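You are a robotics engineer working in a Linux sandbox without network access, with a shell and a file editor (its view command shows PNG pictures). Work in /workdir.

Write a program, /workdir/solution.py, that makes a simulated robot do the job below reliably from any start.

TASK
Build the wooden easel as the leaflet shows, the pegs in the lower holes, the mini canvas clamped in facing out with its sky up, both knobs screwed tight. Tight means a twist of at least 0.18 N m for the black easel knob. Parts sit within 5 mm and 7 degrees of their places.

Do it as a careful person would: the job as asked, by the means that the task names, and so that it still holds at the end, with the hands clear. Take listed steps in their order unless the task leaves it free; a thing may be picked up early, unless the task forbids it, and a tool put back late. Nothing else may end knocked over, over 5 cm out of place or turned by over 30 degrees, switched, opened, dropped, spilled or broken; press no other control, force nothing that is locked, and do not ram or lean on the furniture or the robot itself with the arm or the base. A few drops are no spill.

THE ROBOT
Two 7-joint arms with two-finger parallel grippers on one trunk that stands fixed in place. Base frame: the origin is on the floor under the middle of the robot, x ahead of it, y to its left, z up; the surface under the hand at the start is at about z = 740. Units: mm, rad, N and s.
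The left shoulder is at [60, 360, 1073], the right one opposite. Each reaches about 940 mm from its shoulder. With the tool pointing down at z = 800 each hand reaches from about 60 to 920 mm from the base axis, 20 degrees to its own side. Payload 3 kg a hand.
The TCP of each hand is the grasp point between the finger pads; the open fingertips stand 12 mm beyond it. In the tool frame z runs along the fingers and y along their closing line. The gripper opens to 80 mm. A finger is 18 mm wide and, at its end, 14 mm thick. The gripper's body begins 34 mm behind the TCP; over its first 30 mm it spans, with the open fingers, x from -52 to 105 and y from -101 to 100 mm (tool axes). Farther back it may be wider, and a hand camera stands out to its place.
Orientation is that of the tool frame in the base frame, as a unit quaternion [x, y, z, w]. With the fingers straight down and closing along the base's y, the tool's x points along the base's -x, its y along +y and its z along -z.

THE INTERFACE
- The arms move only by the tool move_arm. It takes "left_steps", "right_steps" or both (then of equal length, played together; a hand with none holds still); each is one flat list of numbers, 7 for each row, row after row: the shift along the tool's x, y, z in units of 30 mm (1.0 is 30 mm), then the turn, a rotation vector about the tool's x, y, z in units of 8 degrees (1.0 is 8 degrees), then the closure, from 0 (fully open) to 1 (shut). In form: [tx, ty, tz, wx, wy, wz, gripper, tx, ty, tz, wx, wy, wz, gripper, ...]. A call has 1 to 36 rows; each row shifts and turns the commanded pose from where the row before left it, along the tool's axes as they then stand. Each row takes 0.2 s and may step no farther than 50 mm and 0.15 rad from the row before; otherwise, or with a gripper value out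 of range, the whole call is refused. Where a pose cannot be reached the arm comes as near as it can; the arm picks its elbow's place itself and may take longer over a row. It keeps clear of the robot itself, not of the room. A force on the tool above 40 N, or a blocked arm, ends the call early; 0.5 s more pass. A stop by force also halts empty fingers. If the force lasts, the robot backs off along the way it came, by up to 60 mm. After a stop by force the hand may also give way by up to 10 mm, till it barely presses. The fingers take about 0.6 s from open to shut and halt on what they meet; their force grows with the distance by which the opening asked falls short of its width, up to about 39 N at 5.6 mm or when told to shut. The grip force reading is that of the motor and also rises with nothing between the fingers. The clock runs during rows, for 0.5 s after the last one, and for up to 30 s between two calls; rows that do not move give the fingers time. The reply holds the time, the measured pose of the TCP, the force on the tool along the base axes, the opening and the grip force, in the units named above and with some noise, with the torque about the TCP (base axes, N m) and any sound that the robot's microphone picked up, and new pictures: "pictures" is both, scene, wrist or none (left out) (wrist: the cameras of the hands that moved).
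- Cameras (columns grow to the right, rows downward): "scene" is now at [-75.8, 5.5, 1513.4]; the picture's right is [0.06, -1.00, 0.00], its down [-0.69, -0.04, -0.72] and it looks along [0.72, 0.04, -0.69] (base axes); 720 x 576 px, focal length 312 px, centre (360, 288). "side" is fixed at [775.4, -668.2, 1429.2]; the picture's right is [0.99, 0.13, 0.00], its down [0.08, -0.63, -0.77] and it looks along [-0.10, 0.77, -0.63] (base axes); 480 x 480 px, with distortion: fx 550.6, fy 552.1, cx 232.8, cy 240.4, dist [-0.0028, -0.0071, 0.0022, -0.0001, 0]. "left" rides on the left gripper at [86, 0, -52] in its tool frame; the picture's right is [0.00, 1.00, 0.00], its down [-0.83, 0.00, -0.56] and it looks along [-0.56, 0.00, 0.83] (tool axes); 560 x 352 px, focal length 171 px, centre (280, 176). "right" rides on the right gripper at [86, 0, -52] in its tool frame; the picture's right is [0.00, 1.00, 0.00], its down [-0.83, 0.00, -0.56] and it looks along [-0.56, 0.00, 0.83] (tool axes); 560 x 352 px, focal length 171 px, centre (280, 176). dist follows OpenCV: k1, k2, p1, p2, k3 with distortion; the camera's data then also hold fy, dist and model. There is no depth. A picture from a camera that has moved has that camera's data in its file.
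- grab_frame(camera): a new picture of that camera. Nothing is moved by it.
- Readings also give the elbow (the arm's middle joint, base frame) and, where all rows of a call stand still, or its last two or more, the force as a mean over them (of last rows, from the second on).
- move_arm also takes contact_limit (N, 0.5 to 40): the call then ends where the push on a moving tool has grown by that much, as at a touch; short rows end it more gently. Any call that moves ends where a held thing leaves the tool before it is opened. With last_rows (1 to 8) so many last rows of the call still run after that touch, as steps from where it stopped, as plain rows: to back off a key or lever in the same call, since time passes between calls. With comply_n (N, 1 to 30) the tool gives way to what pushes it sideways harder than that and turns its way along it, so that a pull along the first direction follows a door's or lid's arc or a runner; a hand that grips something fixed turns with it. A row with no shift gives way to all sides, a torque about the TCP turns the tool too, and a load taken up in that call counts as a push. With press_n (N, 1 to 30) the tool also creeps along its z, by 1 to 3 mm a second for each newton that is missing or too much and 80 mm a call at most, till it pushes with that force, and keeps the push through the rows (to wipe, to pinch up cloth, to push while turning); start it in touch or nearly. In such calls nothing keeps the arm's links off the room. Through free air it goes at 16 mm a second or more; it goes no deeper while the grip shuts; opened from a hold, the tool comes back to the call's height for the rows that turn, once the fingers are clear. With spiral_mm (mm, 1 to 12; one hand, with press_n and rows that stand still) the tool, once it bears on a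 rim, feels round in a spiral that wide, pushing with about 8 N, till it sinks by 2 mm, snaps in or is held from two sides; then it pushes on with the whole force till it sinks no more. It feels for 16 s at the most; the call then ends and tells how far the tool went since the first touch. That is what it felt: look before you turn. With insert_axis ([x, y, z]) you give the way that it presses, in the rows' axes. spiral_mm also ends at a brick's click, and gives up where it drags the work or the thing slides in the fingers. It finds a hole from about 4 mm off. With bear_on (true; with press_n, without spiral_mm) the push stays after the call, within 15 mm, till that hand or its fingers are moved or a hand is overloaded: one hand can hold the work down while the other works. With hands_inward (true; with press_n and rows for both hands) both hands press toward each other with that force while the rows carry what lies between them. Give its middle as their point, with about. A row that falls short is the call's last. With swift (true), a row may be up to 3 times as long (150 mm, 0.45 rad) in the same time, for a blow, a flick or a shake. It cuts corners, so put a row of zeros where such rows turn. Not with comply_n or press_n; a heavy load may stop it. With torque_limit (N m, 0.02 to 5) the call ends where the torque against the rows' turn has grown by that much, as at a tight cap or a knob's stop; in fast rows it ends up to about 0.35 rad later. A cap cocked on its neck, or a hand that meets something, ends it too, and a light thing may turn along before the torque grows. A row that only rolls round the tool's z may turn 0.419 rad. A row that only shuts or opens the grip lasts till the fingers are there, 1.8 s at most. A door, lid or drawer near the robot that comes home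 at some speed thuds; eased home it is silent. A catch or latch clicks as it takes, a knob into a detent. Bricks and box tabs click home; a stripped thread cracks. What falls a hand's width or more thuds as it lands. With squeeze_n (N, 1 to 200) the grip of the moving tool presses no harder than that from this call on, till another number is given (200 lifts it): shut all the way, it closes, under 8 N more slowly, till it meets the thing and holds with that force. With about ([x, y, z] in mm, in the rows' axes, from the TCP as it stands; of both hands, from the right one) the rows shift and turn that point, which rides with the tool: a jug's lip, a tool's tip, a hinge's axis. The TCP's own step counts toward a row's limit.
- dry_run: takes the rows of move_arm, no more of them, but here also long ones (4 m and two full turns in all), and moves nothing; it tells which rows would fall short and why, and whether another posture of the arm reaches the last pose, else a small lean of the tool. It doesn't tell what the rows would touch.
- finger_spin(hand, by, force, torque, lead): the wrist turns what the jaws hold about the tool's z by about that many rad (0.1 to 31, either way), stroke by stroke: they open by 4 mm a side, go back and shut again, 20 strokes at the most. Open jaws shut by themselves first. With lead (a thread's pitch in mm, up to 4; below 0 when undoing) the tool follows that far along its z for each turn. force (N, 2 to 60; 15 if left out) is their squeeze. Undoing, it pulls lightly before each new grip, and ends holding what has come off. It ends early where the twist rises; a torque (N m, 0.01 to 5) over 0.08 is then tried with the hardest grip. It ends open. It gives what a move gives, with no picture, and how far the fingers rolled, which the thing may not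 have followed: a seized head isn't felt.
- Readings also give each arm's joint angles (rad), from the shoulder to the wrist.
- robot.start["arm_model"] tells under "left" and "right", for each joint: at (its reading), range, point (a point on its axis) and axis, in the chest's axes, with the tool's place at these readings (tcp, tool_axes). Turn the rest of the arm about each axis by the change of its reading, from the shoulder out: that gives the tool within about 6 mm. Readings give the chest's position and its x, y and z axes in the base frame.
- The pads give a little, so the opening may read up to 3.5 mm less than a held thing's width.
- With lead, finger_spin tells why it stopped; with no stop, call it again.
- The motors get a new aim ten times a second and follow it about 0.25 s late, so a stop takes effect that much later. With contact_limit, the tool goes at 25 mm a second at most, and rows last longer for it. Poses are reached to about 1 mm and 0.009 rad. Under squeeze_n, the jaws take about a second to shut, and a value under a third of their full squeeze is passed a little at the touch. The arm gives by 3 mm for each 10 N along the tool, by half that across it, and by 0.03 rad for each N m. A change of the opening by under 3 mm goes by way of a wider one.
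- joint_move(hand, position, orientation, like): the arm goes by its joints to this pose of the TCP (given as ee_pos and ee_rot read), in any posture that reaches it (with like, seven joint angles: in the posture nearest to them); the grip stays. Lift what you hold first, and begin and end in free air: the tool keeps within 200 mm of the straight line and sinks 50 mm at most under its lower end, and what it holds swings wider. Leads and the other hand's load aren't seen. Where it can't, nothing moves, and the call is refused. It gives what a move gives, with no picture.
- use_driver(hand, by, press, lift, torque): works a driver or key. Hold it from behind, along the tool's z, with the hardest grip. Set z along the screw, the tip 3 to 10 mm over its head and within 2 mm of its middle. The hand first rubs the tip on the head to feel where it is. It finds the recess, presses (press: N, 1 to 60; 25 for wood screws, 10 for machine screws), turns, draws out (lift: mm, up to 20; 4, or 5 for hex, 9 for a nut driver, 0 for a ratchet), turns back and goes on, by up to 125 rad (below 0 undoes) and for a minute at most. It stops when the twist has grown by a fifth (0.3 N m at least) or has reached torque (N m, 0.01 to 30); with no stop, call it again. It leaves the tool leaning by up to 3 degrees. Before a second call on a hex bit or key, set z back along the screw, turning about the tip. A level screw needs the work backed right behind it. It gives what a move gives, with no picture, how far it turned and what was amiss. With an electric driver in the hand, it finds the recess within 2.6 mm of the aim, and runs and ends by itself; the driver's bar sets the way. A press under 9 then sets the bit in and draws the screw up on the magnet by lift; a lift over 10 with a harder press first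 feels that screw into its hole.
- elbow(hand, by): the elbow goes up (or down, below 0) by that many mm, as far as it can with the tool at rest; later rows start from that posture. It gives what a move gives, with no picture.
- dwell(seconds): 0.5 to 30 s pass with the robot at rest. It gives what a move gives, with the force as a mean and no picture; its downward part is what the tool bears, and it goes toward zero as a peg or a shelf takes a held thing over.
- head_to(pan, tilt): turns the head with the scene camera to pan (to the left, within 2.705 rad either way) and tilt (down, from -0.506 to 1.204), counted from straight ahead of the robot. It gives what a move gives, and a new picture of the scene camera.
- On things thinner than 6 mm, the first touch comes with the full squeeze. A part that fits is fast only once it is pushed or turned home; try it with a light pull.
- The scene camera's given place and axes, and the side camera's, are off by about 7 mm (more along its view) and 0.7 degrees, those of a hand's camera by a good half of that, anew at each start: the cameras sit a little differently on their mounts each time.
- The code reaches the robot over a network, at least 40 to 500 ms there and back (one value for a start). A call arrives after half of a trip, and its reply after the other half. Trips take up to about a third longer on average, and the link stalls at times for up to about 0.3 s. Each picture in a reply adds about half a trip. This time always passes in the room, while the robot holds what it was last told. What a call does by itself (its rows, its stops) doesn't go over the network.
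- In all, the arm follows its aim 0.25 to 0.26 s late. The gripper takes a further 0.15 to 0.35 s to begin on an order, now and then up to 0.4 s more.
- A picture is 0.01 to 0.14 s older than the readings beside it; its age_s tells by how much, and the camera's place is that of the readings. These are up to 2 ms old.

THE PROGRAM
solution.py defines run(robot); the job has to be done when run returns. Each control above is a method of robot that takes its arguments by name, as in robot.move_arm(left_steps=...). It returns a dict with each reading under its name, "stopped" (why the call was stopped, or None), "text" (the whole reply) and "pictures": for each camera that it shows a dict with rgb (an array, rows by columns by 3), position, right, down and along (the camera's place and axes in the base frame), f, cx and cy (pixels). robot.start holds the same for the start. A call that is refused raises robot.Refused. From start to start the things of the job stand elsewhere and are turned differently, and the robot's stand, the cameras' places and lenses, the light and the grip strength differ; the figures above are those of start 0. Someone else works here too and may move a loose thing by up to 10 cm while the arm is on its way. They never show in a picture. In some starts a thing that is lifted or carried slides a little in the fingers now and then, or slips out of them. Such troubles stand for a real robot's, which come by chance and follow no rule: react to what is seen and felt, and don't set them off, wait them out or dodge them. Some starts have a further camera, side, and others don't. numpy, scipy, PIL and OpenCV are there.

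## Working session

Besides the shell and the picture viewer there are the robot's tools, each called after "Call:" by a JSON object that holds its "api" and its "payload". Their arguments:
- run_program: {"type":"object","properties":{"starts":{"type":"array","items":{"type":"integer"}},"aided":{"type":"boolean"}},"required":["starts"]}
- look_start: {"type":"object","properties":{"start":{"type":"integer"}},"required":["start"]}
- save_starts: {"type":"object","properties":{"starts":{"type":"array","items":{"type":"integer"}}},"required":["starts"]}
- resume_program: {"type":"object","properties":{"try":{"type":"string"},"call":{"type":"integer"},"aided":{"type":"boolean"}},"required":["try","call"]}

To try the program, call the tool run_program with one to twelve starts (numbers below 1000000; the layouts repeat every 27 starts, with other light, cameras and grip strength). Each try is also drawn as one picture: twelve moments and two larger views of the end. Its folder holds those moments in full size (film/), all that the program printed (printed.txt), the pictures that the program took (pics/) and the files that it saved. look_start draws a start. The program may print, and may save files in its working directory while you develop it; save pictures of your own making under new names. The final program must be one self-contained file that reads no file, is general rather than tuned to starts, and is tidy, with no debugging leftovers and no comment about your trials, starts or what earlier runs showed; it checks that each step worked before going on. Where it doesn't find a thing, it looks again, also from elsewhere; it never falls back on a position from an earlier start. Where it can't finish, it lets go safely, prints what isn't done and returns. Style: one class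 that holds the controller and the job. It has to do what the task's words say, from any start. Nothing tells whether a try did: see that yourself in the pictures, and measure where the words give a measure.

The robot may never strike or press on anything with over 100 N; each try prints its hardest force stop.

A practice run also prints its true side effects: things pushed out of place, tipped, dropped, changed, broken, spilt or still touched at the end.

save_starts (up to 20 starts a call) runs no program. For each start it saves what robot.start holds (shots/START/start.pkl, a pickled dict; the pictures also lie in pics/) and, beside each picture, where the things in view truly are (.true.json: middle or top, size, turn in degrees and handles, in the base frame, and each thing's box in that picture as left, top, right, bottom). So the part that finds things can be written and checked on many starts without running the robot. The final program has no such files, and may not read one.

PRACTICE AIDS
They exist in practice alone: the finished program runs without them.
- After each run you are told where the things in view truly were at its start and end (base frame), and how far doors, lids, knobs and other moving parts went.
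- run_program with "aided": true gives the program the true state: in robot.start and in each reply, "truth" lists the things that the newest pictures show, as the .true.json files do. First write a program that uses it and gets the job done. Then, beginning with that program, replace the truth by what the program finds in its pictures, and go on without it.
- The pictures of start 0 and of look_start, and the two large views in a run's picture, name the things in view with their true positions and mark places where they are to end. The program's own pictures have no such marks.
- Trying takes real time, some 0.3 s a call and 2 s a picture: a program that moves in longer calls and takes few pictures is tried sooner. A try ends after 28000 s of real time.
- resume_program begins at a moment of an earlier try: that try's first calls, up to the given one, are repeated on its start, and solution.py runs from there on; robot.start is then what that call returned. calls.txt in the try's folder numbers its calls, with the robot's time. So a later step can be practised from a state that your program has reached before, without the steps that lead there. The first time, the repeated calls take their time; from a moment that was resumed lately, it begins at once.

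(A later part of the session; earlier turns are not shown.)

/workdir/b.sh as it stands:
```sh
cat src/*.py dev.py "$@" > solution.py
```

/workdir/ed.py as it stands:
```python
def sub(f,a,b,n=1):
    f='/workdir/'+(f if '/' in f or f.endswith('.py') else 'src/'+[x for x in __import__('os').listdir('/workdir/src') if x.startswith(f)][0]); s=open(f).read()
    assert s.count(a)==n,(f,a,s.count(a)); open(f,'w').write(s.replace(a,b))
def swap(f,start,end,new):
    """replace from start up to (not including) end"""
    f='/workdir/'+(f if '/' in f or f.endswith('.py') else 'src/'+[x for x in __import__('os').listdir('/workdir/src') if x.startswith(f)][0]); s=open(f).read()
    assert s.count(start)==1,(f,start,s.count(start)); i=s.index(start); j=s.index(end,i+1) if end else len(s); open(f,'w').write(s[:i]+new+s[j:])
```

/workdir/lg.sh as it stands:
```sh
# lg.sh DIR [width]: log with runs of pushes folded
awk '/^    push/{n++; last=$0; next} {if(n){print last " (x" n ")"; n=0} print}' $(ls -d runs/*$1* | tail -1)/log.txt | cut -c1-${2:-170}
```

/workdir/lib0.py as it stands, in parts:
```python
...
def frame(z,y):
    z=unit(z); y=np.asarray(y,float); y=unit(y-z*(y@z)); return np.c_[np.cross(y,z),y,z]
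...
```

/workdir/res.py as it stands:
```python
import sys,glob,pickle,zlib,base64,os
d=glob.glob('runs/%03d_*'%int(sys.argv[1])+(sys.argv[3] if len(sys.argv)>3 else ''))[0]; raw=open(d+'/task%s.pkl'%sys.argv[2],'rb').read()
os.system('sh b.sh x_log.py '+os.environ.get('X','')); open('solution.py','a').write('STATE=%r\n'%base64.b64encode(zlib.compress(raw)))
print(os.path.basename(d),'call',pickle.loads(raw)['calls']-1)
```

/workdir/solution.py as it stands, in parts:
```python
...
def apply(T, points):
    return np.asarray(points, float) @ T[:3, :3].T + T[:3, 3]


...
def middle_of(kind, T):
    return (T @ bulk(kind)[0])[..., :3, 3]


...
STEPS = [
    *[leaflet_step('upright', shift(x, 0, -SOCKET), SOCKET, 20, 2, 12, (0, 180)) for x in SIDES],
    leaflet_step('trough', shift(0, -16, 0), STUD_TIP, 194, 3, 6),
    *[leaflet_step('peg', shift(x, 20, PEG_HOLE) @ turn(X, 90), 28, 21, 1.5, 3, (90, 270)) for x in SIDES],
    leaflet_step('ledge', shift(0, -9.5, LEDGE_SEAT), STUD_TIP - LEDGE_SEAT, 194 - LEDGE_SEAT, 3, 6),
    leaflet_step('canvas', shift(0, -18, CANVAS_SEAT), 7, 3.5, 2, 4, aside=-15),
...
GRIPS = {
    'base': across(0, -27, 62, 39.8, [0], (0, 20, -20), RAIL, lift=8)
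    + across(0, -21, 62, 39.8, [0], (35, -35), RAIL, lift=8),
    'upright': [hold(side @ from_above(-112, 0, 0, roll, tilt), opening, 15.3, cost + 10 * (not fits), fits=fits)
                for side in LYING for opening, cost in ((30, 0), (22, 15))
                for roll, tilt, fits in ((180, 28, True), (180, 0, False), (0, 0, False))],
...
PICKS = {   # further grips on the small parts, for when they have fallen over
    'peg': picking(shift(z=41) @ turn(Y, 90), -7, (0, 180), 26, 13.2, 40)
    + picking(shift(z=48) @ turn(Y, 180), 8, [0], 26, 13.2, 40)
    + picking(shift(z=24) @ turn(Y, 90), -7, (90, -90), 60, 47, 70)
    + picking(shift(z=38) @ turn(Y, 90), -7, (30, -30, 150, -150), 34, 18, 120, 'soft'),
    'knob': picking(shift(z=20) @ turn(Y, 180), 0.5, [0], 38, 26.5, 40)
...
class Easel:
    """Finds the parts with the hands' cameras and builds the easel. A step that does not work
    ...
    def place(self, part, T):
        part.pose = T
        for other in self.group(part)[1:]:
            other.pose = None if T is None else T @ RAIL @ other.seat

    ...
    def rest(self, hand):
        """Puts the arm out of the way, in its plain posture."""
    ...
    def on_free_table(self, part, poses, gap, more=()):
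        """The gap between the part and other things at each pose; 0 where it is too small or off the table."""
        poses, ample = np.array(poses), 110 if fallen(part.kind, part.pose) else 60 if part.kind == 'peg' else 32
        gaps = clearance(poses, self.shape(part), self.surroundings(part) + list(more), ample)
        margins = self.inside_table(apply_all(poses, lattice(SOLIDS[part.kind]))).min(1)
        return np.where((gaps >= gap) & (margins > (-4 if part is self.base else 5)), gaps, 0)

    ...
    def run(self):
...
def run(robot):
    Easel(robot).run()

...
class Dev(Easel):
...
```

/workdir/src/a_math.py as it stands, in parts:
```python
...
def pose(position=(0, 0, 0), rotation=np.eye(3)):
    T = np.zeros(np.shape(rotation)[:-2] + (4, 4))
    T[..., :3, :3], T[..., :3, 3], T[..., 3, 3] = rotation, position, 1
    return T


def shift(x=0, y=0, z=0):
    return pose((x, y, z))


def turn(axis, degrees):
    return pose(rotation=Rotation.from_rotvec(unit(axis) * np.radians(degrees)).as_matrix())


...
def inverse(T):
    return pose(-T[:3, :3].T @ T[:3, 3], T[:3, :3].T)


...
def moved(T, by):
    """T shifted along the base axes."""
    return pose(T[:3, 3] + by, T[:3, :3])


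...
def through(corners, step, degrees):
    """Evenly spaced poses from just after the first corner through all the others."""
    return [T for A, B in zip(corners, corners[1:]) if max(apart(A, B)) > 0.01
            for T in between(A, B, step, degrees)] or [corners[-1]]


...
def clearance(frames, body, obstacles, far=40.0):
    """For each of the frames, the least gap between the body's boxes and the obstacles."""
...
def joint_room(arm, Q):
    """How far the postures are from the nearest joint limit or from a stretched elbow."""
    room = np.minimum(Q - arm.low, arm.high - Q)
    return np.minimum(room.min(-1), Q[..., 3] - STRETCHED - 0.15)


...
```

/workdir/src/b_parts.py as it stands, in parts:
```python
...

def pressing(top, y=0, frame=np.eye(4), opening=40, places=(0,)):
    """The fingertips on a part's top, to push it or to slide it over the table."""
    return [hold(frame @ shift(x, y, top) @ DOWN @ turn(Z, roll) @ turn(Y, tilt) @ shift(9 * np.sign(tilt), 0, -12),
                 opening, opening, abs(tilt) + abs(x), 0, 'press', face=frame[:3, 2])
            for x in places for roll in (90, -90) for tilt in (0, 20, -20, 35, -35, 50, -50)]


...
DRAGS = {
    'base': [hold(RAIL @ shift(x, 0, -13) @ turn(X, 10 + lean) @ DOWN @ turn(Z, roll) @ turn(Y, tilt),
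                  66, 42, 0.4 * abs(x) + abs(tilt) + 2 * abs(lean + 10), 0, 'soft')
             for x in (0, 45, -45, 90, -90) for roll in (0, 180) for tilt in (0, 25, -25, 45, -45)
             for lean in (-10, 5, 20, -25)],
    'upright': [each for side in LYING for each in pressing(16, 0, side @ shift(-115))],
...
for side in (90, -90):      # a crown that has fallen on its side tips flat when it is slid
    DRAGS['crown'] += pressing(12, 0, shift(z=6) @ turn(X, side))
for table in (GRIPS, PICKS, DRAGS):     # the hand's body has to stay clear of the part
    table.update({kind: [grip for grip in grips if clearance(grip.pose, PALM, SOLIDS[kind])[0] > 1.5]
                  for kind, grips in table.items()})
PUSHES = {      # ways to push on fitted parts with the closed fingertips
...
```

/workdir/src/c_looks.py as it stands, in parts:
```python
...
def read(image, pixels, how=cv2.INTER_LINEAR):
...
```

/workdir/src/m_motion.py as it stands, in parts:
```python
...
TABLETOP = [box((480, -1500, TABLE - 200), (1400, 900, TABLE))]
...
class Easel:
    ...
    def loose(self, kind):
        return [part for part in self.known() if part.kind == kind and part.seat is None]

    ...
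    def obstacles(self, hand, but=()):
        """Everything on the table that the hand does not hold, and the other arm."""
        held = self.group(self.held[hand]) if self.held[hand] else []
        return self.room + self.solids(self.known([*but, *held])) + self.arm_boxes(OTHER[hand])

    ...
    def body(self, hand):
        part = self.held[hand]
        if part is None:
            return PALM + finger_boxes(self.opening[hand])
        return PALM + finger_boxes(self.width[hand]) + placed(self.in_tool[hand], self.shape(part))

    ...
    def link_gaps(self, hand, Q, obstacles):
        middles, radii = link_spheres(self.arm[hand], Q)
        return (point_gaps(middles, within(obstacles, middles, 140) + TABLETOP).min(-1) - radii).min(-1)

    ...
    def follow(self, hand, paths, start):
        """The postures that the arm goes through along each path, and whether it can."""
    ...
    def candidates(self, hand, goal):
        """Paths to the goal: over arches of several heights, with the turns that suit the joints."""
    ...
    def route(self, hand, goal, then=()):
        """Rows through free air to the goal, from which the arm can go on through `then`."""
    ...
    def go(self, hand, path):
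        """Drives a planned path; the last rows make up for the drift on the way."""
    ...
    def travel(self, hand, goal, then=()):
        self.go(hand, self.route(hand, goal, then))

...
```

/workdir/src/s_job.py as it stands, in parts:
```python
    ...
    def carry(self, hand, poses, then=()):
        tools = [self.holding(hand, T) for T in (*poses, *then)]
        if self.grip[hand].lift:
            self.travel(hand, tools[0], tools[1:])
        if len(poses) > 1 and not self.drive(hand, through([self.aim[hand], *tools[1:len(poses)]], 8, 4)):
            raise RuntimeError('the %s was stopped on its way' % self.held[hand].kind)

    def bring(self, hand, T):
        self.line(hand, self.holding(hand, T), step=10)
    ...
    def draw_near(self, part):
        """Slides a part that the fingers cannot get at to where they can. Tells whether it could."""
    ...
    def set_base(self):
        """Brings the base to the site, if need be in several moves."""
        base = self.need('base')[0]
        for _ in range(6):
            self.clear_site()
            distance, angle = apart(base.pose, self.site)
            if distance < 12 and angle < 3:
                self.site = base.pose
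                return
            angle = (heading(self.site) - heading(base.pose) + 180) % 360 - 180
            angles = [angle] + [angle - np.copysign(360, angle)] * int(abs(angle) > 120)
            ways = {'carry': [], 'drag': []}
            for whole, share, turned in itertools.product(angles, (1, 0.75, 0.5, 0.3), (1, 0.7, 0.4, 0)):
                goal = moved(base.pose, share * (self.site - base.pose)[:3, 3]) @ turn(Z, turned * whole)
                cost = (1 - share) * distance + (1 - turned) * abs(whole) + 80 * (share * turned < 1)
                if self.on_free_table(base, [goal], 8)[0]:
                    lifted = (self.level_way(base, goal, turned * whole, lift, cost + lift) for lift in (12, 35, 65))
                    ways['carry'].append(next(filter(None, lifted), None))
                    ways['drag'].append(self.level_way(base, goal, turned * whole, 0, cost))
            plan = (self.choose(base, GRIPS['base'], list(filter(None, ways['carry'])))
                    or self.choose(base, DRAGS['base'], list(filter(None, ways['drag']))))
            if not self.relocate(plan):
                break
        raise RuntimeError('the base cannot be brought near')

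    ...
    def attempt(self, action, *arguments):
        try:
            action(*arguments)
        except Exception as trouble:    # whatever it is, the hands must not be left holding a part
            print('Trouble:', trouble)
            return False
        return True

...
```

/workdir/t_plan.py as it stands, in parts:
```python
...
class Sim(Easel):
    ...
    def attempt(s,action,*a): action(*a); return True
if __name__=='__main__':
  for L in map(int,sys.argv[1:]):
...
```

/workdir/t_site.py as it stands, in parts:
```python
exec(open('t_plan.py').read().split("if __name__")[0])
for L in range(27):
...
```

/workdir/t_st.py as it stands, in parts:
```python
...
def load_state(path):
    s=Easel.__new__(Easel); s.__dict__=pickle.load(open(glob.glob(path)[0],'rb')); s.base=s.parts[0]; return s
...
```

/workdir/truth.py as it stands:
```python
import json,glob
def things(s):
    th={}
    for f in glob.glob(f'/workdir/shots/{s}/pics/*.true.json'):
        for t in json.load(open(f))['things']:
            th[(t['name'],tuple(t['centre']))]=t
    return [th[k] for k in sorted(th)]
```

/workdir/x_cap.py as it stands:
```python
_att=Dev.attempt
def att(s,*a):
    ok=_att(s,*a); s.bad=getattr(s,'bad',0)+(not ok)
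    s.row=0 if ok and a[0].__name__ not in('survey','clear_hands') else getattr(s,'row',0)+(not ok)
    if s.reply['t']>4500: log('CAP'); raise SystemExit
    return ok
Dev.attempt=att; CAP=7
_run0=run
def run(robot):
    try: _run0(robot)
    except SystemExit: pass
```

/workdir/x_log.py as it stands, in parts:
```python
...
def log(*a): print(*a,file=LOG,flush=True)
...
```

View /workdir/v/a.png

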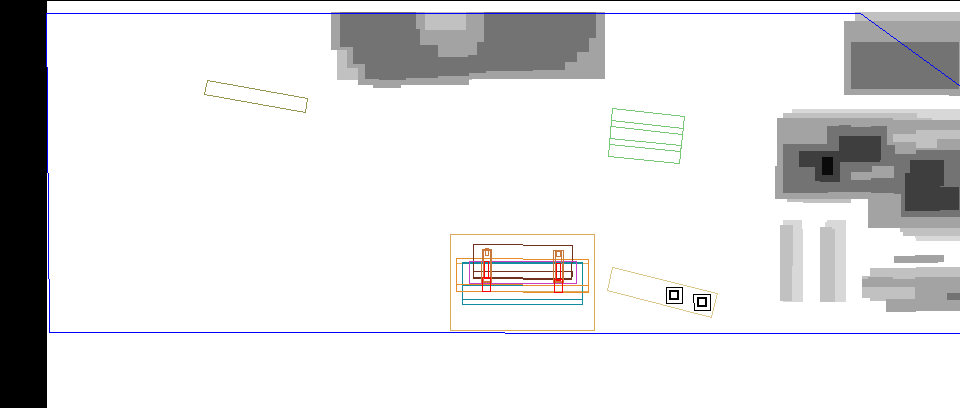

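```bash
cd /workdir && export OMP_NUM_THREADS=1 OPENBLAS_NUM_THREADS=1 && python - <<'E'
from ed import *
sub('b_',"def pressing(top, y=0, frame=np.eye(4), opening=40, places=(0,)):","def pressing(top, y=0, frame=np.eye(4), opening=40, places=(0,), cost=0):")
sub('b_',"opening, opening, abs(tilt) + abs(x), 0, 'press', face=frame[:3, 2])","opening, opening, cost + abs(tilt) + abs(x), 0, 'press', face=frame[:3, 2])")
sub('b_',"""    DRAGS['crown'] += pressing(12, 0, shift(z=6) @ turn(X, side))
""","""    DRAGS['crown'] += pressing(12, 0, shift(z=6) @ turn(X, side))
for x, y, roll in itertools.product((-78, 0, 78), (-6, 6), range(0, 180, 30)):    # only its rim may be within reach
    DRAGS['crown'] += pressing(12, 0, shift(x, y) @ turn(Z, roll), 0, cost=150 + abs(x))
""")
sub('s_',"""        for _ in range(6):
            if self.attempt(action""","""        for _ in range(9):
            if self.attempt(action""")
E
cat > t_233.py <<'E'
exec(open('t_st.py').read())
s=load_state('runs/044_start233/trouble467.pkl'); p=s.loose('crown')[0]; P=p.pose
def rel(plan):
    print(plan and (plan.hand,plan.grip.cost,(p.pose@plan.grip.pose)[:3,3].round(),(p.pose@plan.grip.pose)[:3,2].round(2),plan.way.poses[-1][:2,3].round()))
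s.relocate=rel
for d in [(0,0),(8,0),(15,0),(-15,0),(0,-100),(0,80)]:
    p.pose=moved(P,(*d,0)); t=time.time(); s.draw_near(p); print(d,'%.0fs'%(time.time()-t))
s=load_state('runs/044_start225/trouble150.pkl'); h='right'; p=s.held[h]; print(p.pose[:3,3],s.joints[h],joint_room(s.arm[h],s.joints[h]),s.grip[h].cost)
for a in (-45,-135):
  T=[shift(600,-240,785)@turn(Z,a)@inverse(s.in_tool[h]),shift(600,-240,740)@turn(Z,a)@inverse(s.in_tool[h])]
  paths=list(s.candidates(h,T[0])); poses,track,poss=s.follow(h,paths,s.joints[h]); _,on,go=s.follow(h,[through(T,30,7)]*len(paths),track[:,-1]); print(' ',poss*1+go*poss)
  print(' ',[(int(k),int(clearance(poses[k],s.body(h),s.obstacles(h)).min()),int(clearance(poses[k],s.body(h),TABLETOP).min()),int(s.link_gaps(h,np.r_[track[k],on[k]],s.obstacles(h)).min())) for k in np.nonzero(poss&go)[0][:9]])
E
python t_233.py; sh lg.sh 044_start229 130 | grep -E "TAKE|TROUBLE|END" | head -36;  sh lg.sh 044_start225 130 | grep -E "TAKE|TROUBLE|END" | head -14
```

```text
('left', np.float64(278.0), array([937., 396., 767.]), array([ 0.7,  0.3, -0.6]), array([830., 398.]))
(0, 0) 2s
('left', np.float64(278.0), array([945., 396., 767.]), array([ 0.7,  0.3, -0.6]), array([838., 398.]))
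(8, 0) 2s
None
(15, 0) 2s
('left', np.float64(95.0), array([933., 429., 767.]), array([ 0.8, -0.1, -0.6]), array([795., 473.]))
(-15, 0) 3s
('left', np.float64(278.0), array([937., 296., 767.]), array([ 0.7,  0.3, -0.6]), array([930., 373.]))
(0, -100) 3s
('left', np.float64(278.0), array([937., 476., 767.]), array([ 0.7,  0.3, -0.6]), array([830., 478.]))
(0, 80) 2s
[900.4 -76.7 784.1] [ 0.2  1.3  0.2  0.8 -0.8  0.4  0.9] 0.19999999999999998 40.0
  [0 0 0 0 0 0 0 0 0 0 0 0 0 0 0 0 0 0 0 0]
  []
  [0 0 0 0 0 0 0 0 0 0 2 2 2 2 2 2 2 2 2 2]
  [(10, 17, 40, 61), (11, 17, 40, 61), (12, 13, 40, 61), (13, 22, 40, 61), (14, 17, 40, 61), (15, 22, 40, 61), (16, 17, 40, 61), (17, 23, 40, 61), (18, 18, 40, 61)]
TAKE c44 t64 upright left firm0 >660,580,0
TROUBLE c56  the upright slipped out of the fingers @ set_base>clear_site><genexpr>>put_aside>relocate>carry>travel>go>go>drive>dr
TAKE c103 t183 upright left firm0 >660,580,-90
TROUBLE c106  the upright is not where it was @ set_base>clear_site><genexpr>>put_aside>relocate>take>take>confirm>confirm
TAKE c150 t264 upright left firm0 >660,580,-90
TROUBLE c166  the upright slipped out of the fingers @ set_base>clear_site><genexpr>>put_aside>relocate>carry>travel>go>go>drive>d
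TAKE c212 t364 upright left firm0 >660,520,0
TROUBLE c224  the upright slipped out of the fingers @ set_base>clear_site><genexpr>>put_aside>relocate>carry>travel>go>go>drive>d
TAKE c271 t458 upright left firm0 >660,520,0
TROUBLE c282  the upright slipped out of the fingers @ set_base>clear_site><genexpr>>put_aside>relocate>carry>travel>go>go>drive>d
TAKE c328 t560 upright left firm0 >660,520,0
TAKE c349 t608 base right firm0 >610,-10,-89
TAKE c378 t656 peg right firm15 >690,-280,0
TAKE c401 t718 upright left firm0 
TROUBLE c413  the upright slipped out of the fingers @ fit_part>carry>travel>go>go>drive>drive
TAKE c459 t802 upright left firm0 
TAKE c490 t860 upright left firm0 
TROUBLE c500  the upright slipped out of the fingers @ fit_part>carry>travel>go>go>drive>drive
TAKE c547 t942 upright left firm0 
TAKE c578 t992 trough left firm0 
TAKE c607 t1043 peg right firm0 
TAKE c642 t1107 peg right firm0 
TAKE c683 t1172 ledge left firm0 
TAKE c712 t1219 canvas right firm0 
TAKE c740 t1258 clamp left firm0 
TAKE c770 t1301 crown left firm20 
TAKE c801 t1346 knob right firm0 
TAKE c883 t1642 knob right firm0 
END t2045 cpu172 11
TAKE c44 t83 upright left firm0 >660,580,0
TAKE c64 t153 upright left press0 >614,63,90
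TAKE c78 t190 upright left firm0 >660,520,0
TAKE c99 t234 base right firm0 >610,-10,-90
TAKE c123 t293 canvas right firm0 >630,-440,0
TAKE c143 t339 peg right firm40 >600,-240,-45
TROUBLE c150  the right hand finds no way @ gather_pegs>reach_past_canvas>put_aside>relocate>carry>travel>go>go
TAKE c199 t465 peg right firm40 >600,-240,-45
TROUBLE c208  the right hand finds no way @ gather_pegs>put_aside>relocate>carry>travel>go>go
TAKE c258 t599 peg right firm40 >600,-240,-135
TAKE c280 t669 upright left firm0 
TROUBLE c283  the upright is not where it was @ fit_part>take>take>confirm>confirm
TAKE c326 t759 upright left firm0 
TAKE c355 t824 upright left firm10 >660,580,0
```

```bash
cd /workdir && export OMP_NUM_THREADS=1 OPENBLAS_NUM_THREADS=1 && python - <<'E'
import glob,re,collections
from ed import *
sub('s_',"""        if self.grip[hand].lift:
            self.travel(hand, tools[0], tools[1:])
""","""        if self.grip[hand].lift:
            path = self.route(hand, tools[0], tools[1:])
            if path is None:
                self.failed.append((hand, id(self.grip[hand])))
            self.go(hand, path)
""")
takes=collections.Counter(); slips=collections.Counter()
for d in sorted(glob.glob('runs/04[234]_start*')):
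    seq=[];f=[]
    for l in open(d+'/log.txt'):
        if l.startswith('TAKE') and 'press' not in l: k=l.split()[3]; seq.append(k[:2]); takes[k]+=1
        if l.startswith('  held') and k=='upright' and float(l.split()[1][1:])<20: f.append(l.split()[2])
        if 'slipped' in l: seq[-1]=seq[-1].upper()+'!'; slips[k]+=1
    if any('!' in x for x in seq): print(d[-3:],f[0],' '.join(seq))
print({k:(slips[k],takes[k]) for k in takes})
E
sh lg.sh 044_start229 170 | grep -E "left the tool" | cut -c1-90; for c in 55 165 223 281 412 499; do awk -v c=$c '$1>=c-2&&$1<=c' runs/044_start229/moves.txt | cut -c1-100; echo; done
```

```text
200 f34 up up ba pe up up tr pe pe LE! le ca cl cr kn kn
202 f42 up up ba pe up up tr pe pe le ca CL! cl cr kn kn
203 f26 up up ba ba CA! pe up up tr PE! pe pe le ca cl cr kn kn kn
204 f38 up up pe ba up up tr pe pe le ca cl CR! cr kn kn
205 f25 up UP! up ba up up tr pe pe le ca cl cr kn kn
206 f43 up pe up ba up up tr pe pe le CA!
212 f36 up UP! up up ba up up tr pe pe le ca cl cr kn kn
215 f29 up UP! up pe ba ca pe pe ca pe ca up up tr pe pe le CA! ca ca cl CR!
216 f40 up up pe ba pe up UP! up tr pe pe le ca cl cr kn kn kn
217 f30 up up up ba ca pe ca UP! UP! up up tr pe pe le ca CL! cl CR! cr kn kn
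218 f33 UP! up pe up ba up up tr pe pe le ca cl cr kn kn
219 f44 up up ba up UP! UP! up UP! up tr pe pe le ca cl cr kn kn
223 f27 up up ba ca pe up up tr pe pe LE! LE! le ca cl cr kn kn
228 f38 up up ba up up up tr pe pe LE! ca cl CR! cr kn kn
229 f43 UP! up UP! UP! UP! up ba pe UP! up UP! up tr pe pe le ca cl cr kn kn
231 f34 up up pe ba up up tr pe pe le ca CL! cl cr kn kn
232 f42 up UP! up ba up up TR! TR! tr pe pe le ca cl cr kn kn
{'upright': (17, 168), 'base': (0, 36), 'peg': (1, 109), 'trough': (2, 38), 'ledge': (4, 39), 'canvas': (3, 48), 'clamp': (3, 36), 'crown': (4, 35), 'knob': (0, 64)}
   ! c56 stopped in row 10 (left hand): the held thing left the tool; the commanded pose i
   ! c224 stopped in row 7 (left hand): the held thing left the tool; the commanded pose i
   ! c282 stopped in row 8 (left hand): the held thing left the tool; the commanded pose i
   ! c413 stopped in row 7 (left hand): the held thing left the tool; the commanded pose i
   ! c500 stopped in row 12 (left hand): the held thing left the tool; the commanded pose 
54 108.5 l 544.1,29.4,801.2 F 0.7,0.2,-0.9 T 0.0,-0.3,-0.2 w15.0  take>take
55 111.2 l 579.8,202.3,841.0 F 0.0,1.2,-0.9 T -1.3,0.4,0.2 w0.0 STOP travel>go>go

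163 288.6 l 553.2,52.1,800.9 F -0.4,-0.6,-0.5 T -0.2,-0.3,-0.2 w15.1  take>take
164 293.4 l 654.9,553.0,842.1 F -0.1,-0.9,0.0 T 0.2,-0.2,0.0 w15.1  travel>go>go
165 294.8 l 654.9,580.5,799.3 F 0.2,0.8,0.1 T -0.3,0.2,-0.1 w0.0  travel>go>go

222 388.3 l 627.7,8.3,800.6 F -0.1,0.3,0.3 T 0.2,0.2,0.2 w15.3  take>take
223 390.3 l 612.2,120.5,839.0 F 0.6,1.7,0.1 T -1.2,0.5,0.5 w0.0 STOP travel>go>go

280 486.2 l 571.6,42.4,800.0 F -0.4,0.0,-1.2 T -0.1,0.4,0.2 w15.0  take>take
281 488.5 l 572.7,173.5,839.8 F 1.3,1.6,0.1 T -1.3,0.6,0.7 w0.1 STOP travel>go>go

411 730.8 l 656.1,584.7,800.8 F -0.5,-0.7,-0.4 T 0.2,-0.1,0.0 w15.0  take>take
412 732.9 l 655.3,570.6,922.7 F -0.9,-1.5,0.1 T 0.7,-1.0,0.1 w0.0 STOP travel>go>go

498 872.1 l 658.1,520.1,802.1 F -0.6,0.1,-0.9 T -0.3,0.3,-0.4 w15.3  take>take
499 875.0 l 653.6,402.1,963.4 F -1.2,-0.6,0.6 T 0.7,-0.3,0.1 w0.0 STOP travel>go>go
```

```bash
cd /workdir && export OMP_NUM_THREADS=1 OPENBLAS_NUM_THREADS=1 && cat > x_end.py <<'E'
_fit=Dev.fit_part
def fit_part(s,step):
    if step.kind=='knob': log('STOP'); raise SystemExit
    _fit(s,step)
Dev.fit_part=fit_part
E
X="x_cap.py x_end.py" python res.py 44 11 233; python - <<'E'
import pickle,zlib,base64,re
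raw=open('/workdir/runs/044_start233/trouble467.pkl','rb').read(); st=pickle.loads(raw); print(st['calls']-1,st['task'])
s=open('/workdir/solution.py').read(); s=re.sub(r'STATE=b.*\n','',s)+'STATE=%r\n'%base64.b64encode(zlib.compress(raw)); open('/workdir/solution.py','w').write(s)
E
sed -n '465,468p' runs/044_start233/calls.txt | cut -c1-120; (for i in 1 2 3 4 5 6; do sleep 40; ps aux --sort=-rss | head -4 | cut -c1-150; done > v/ps.txt 2>&1 &)
```

```text
044_start233 call 424
466 11
465 791.8 s move_arm
466 793.1 s move_arm
467 802.1 s move_arm
468 803.3 s move_arm
```

Call:
{"api": "resume_program", "payload": {"try": "044_start233", "call": 466}}

```text
start 233: the program ran to its end; ended at 875 s after 47 calls; force stops 0; side effects: none; picture: runs/045_start233/film.png
truly, at the start (base frame, mm): easel base middle [840.0, 165.0, 770.0], turned -4.0 degrees; easel upright middle [631.0, 154.0, 748.0], turned 93.0 degrees; ledge peg middle [769.0, -220.0, 764.0], turned -69.0 degrees; easel upright middle [685.0, 111.0, 748.0], turned 87.0 degrees; ledge peg middle [699.0, -56.0, 764.0], turned -39.0 degrees; brush trough middle [640.0, 439.0, 747.0], turned -85.0 degrees; canvas ledge middle [740.0, 375.0, 751.0], turned -90.0 degrees; dark canvas clamp middle [816.0, 352.0, 751.0], turned -87.0 degrees; crown rail middle [940.0, 396.0, 746.0], turned -102.0 degrees; mini canvas middle [892.0, -176.0, 815.0], turned -96.0 degrees; black easel knob middle [627.0, -222.0, 782.0], turned -104.0 degrees; black easel knob middle [615.0, -269.0, 782.0], turned -104.0 degrees; fittings block middle [632.0, -203.0, 760.0], turned -104.0 degrees; black canvas cradle middle [682.0, -417.0, 748.0], turned -90.0 degrees; slotted canvas block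 middle [892.0, -176.0, 757.0], turned -96.0 degrees
truly, at the end (base frame, mm): easel base middle [649.0, 29.0, 770.0], turned -90.0 degrees; easel upright middle [679.0, 89.0, 895.0], turned -90.0 degrees; ledge peg middle [662.0, 89.0, 828.0], turned 94.0 degrees; easel upright middle [678.0, -31.0, 895.0], turned -90.0 degrees; ledge peg middle [662.0, -31.0, 828.0], turned 97.0 degrees; brush trough middle [647.0, 29.0, 806.0], turned -90.0 degrees; canvas ledge middle [661.0, 30.0, 847.0], turned -90.0 degrees; dark canvas clamp middle [684.0, 29.0, 981.0], turned -91.0 degrees; crown rail middle [698.0, 29.0, 1005.0], turned 89.0 degrees; mini canvas middle [665.0, 29.0, 915.0], turned -91.0 degrees; black easel knob middle [627.0, -222.0, 782.0], turned -104.0 degrees; black easel knob middle [615.0, -269.0, 782.0], turned -104.0 degrees; black canvas cradle middle [682.0, -417.0, 748.0], turned -90.0 degrees; black canvas cradle middle [682.0, -487.0, 748.0], turned -90.0 degrees; long molding middle [645.0, -643.0, 757.0], turned -90.0 degrees; fittings block middle [632.0, -203.0, 760.0], turned -104.0 degrees
```

```bash
cd /workdir && export OMP_NUM_THREADS=1 OPENBLAS_NUM_THREADS=1 && cat v/ps.txt | cut -c1-130 | head -20; sh lg.sh 045_start233 150; cat fake.py; free -m
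```

```text
USER       PID %CPU %MEM    VSZ   RSS TTY      STAT START   TIME COMMAND
root         1  0.4  0.3  67144 14568 ?        S<Ll Dec22   5:03 /process_api --firecracker-init --addr 0.0.0.0:2024 --max-ws-buff
agent      445  0.0  0.1   6048  5076 ?        Ss   Dec22   0:01 bash /dev/fd/3
USER       PID %CPU %MEM    VSZ   RSS TTY      STAT START   TIME COMMAND
root         1  0.4  0.3  67204 14588 ?        S<Ll Dec22   5:03 /process_api --firecracker-init --addr 0.0.0.0:2024 --max-ws-buff
USER       PID %CPU %MEM    VSZ   RSS TTY      STAT START   TIME COMMAND
root         1  0.4  0.3  67208 14592 ?        S<Ll Dec22   5:03 /process_api --firecracker-init --addr 0.0.0.0:2024 --max-ws-buff
USER       PID %CPU %MEM    VSZ   RSS TTY      STAT START   TIME COMMAND
root         1  0.4  0.3  67204 14588 ?        S<Ll Dec22   5:03 /process_api --firecracker-init --addr 0.0.0.0:2024 --max-ws-buff
USER       PID %CPU %MEM    VSZ   RSS TTY      STAT START   TIME COMMAND
root         1  0.4  0.3  67208 14592 ?        S<Ll Dec22   5:04 /process_api --firecracker-init --addr 0.0.0.0:2024 --max-ws-buff
TAKE c467 t793 crown left press278 >829,398,79
  confirm v85 m0.77 d0.7,0.0 ?
  confirm v86 m0.93 d0.1,0.1 ?
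  held w0.0 f33 5.9,0.7,-1.1|0.3,0.3,-0.2
  confirm v87 m0.90 d1.4,0.1 ?
TAKE c482 t828 crown left firm0 
  confirm v88 m0.95 d0.7,0.1 ?
  confirm v89 m0.95 d1.7,0.3 ?
  held w22.9 f43 -0.1,0.0,0.6|0.0,-0.0,0.0
  inspect v91 m7.9,5.5,8.1,8.3,9.2 base d1.1,0.2 ? crown d-0.3,-0.0,0.0 ? lean -0.7,-1.1 -0.0,0.0
    push -0.4,-0.3,13.8>-5: 0.6,-0.7,0.1 F0.3,0.0,0.2 (x2)
  inspect v93 m8.2,5.4,8.0,8.8,9.2 base d0.3,0.0 ? crown d0.1,-0.5,0.2 ? lean 2.0,-1.2 -1.0,-0.2
STOP
import pickle
class Fake:
    """kinematics only"""
    class Refused(Exception): pass
    def __init__(s,L):
        s.start=st=pickle.load(open(f'/workdir/shots/{L}/start.pkl','rb')); e=Easel.__new__(Easel); e.held={}; e.note(st); s.block=0
        chest=pose(st['chest position'],np.array(st['chest axes']).T)
        s.arm={h:arm_from_model(st['arm_model'][h],chest) for h in HANDS}; s.q=dict(e.joints); s.T=dict(e.tool); s.w=dict(e.width); s.t=0; s.least=9; s.short=0
    def reply(s):
        o=dict(t=s.t,stopped=None,text='')
        for h in HANDS:
            o.update({h+'_ee_pos':s.T[h][:3,3].copy(),h+'_ee_rot':Rotation.from_matrix(s.T[h][:3,:3]).as_quat(),h+'_joint angles':s.q[h],h+'_grip_width':s.w[h],h+'_ft_force':[0,0,0],h+'_torque':[0,0,0],h+'_finger_force':0})
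        return o
    def move_arm(s,left_steps=None,right_steps=None,**k):
        for h,rows in(('left',left_steps),('right',right_steps)):
            if rows:
                for r in np.reshape(rows,(-1,7)):
                    assert np.linalg.norm(r[:3])*30<=50 and np.radians(np.linalg.norm(r[3:6])*8)<=0.15,r
                    s.T[h]=s.T[h]@twist(np.r_[r[:3]*30,np.radians(r[3:6]*8)]); q,ok=solve(s.arm[h],s.T[h],s.q[h],12); s.q[h]=q[0]; s.w[h]=max(80*(1-r[6]),s.block); s.t+=.2
                    s.short+=not ok[0]; (ok[0] or print('short',h,s.T[h][:3,3],[f.name for f in __import__('traceback').extract_stack()][3:],file=sys.stderr)); s.least=min(s.least,joint_room(s.arm[h],q)[0])
        s.t+=.8; return s.reply()
    def joint_move(s,hand,position,orientation,like=None):
        s.T[hand]=pose(position,Rotation.from_quat(orientation).as_matrix()); s.q[hand]=solve(s.arm[hand],s.T[hand],like)[0][0]; s.t+=3; return s.reply()
               total        used        free      shared  buff/cache   available
Mem:            3987         401        3570          13         278        3585
Swap:              0           0           0
```

```bash
cd /workdir && export OMP_NUM_THREADS=1 OPENBLAS_NUM_THREADS=1 && cat > t_mc.py <<'E'
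src=open('t_plan.py').read().split("if __name__")[0]; exec(src)
import io,contextlib
rng=np.random.default_rng(int(sys.argv[1]))
class MC(Sim):
    move=None; lost=None; why=()
    def survey(s):
        if not s.surveys: return Sim.survey(s)
        s.rest('right'); s.rest('left')
        if s.lost: s.place(*s.lost); s.lost=None
    def confirm(s,hand,part,spread=0):
        if s.move is not None and s.held[hand] is None and not s.at_work[hand] and sys._getframe(1).f_code.co_name=='take':
            s.move-=1
            if s.move<0:
                s.move=None
                for _ in range(30):
                    m=pose(middle_of(part.kind,part.pose)); d=apply(turn(Z,rng.uniform(0,360)),rng.uniform(60,100)*X)
                    T=moved(m@turn(Z,rng.uniform(-6,6))@inverse(m)@part.pose,d)
                    if s.on_free_table(part,[T],6)[0] and part.kind not in('knob','canvas'):
                        s.moved='%s>%d,%d'%(part.kind,*middle_of(part.kind,T)[:2]); s.lost=(part,T); s.place(part,None); raise RuntimeError('moved')
    def attempt(s,action,*a):
        try: action(*a)
        except Exception as e:
            if str(e)!='moved': s.why+=('%s%s@%s'%('' if type(e) is RuntimeError else type(e).__name__,e,traceback.extract_tb(e.__traceback__)[1].name),)
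            if len(s.why)>=3: raise SystemExit
            return False
        return True
    def persist(s,action,*a):
        if action.__name__ in('set_base','gather_pegs') or action.__name__=='fit_part' and a[0].kind not in('knob','canvas'):
            for k in range(3 if action.__name__=='set_base' else 1):
                t=copy.copy(s); memo={id(x):x for x in STEPS+[g for T in(GRIPS,PICKS,DRAGS) for v in T.values() for g in v]}; t.__dict__=copy.deepcopy(s.__dict__,memo)
                t.move=k; t.moved='-'; t.why=(); t.log=[]; t0=time.time(); ok=True
                try:
                    ok=Easel.persist(t,getattr(t,action.__name__),*a)
                    if t.moved!='-' and action.__name__!='fit_part':
                        if action.__name__=='set_base': ok=ok and Easel.persist(t,t.gather_pegs)
                        for st in STEPS[:5]: ok=ok and Easel.persist(t,t.fit_part,st)
                except SystemExit: ok=False
                if t.moved!='-':
                    print(s.L,action.__name__,t.moved,'ok' if ok else 'FAIL','%.0fs'%(time.time()-t0),*set(t.why),file=sys.stderr,flush=True)
                    if not ok: pickle.dump(t.__dict__,open('v/mc_%d_%s.pkl'%(s.L,t.moved.replace('>','_').replace(',','_')),'wb'))
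        if action.__name__=='fit_part' and a[0].kind=='knob': raise SystemExit
        return Easel.persist(s,action,*a)
for L in map(int,sys.argv[1:]):
    s=MC(L)
    try:
        with contextlib.redirect_stdout(io.StringIO()): s.run()
    except SystemExit: print(L,'base run',*s.why,file=sys.stderr,flush=True)
E
cat src/*.py > solution.py; python -m py_compile solution.py; python -m pyflakes solution.py 2>&1 | head -5; awk 'length>120' solution.py; grep -n "open(\|pickle\|truth\|print(" solution.py; head -22 solution.py; cp solution.py sol_v1.py
(seq 0 26 | nice -n 19 xargs -n1 -P2 timeout 1500 python t_mc.py > v/mc.txt 2>&1 &); sleep 75; cat v/mc.txt; ps aux --sort=-rss | head -3 | cut -c1-100
```

```text
python3.13: No module named pyflakes
1326:    def footprint(self, boxes):
1352:        allowed &= 1 - self.footprint(grown(known, 8))
2108:            print('Trouble:', trouble)
2131:                print('Not done:', ', '.join(task[0] for task in tasks[i:]))
2133:        print('The easel is built.')
import copy
import itertools
from types import SimpleNamespace

import cv2
import numpy as np
from scipy.ndimage import map_coordinates
from scipy.spatial.transform import Rotation

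# ---------------------------------------------------------------- poses (4 x 4, mm)

X, Y, Z = np.eye(3)


def unit(v):
    v = np.asarray(v, float)
    return v / np.linalg.norm(v, axis=-1, keepdims=True)


def pose(position=(0, 0, 0), rotation=np.eye(3)):
    T = np.zeros(np.shape(rotation)[:-2] + (4, 4))
    T[..., :3, :3], T[..., :3, 3], T[..., 3, 3] = rotation, position, 1
1 set_base upright>593,-65 ok 29s
0 set_base upright>598,33 ok 33s
1 set_base upright>581,-20 ok 33s
0 set_base upright>619,2 ok 36s
USER       PID %CPU %MEM    VSZ   RSS TTY      STAT START   TIME COMMAND
```

```bash
cd /workdir && python - <<'E'
p='src/a_math.py'; s=open(p).read()
open(p,'w').write('''"""Builds the wooden easel: base, uprights, trough, pegs, ledge, canvas, clamp, crown and knobs.

The parts are found by fitting their edges to the pictures of the hands' cameras. Every way of an arm
is planned against a map of the table, and every step is checked by touch and by sight."""

'''+s)
E
cat src/*.py > solution.py; python -m py_compile solution.py && cp solution.py sol_v1.py && md5sum solution.py
```

```text
d27bc3b6ddfd716399299c22ca2849d9  solution.py
```

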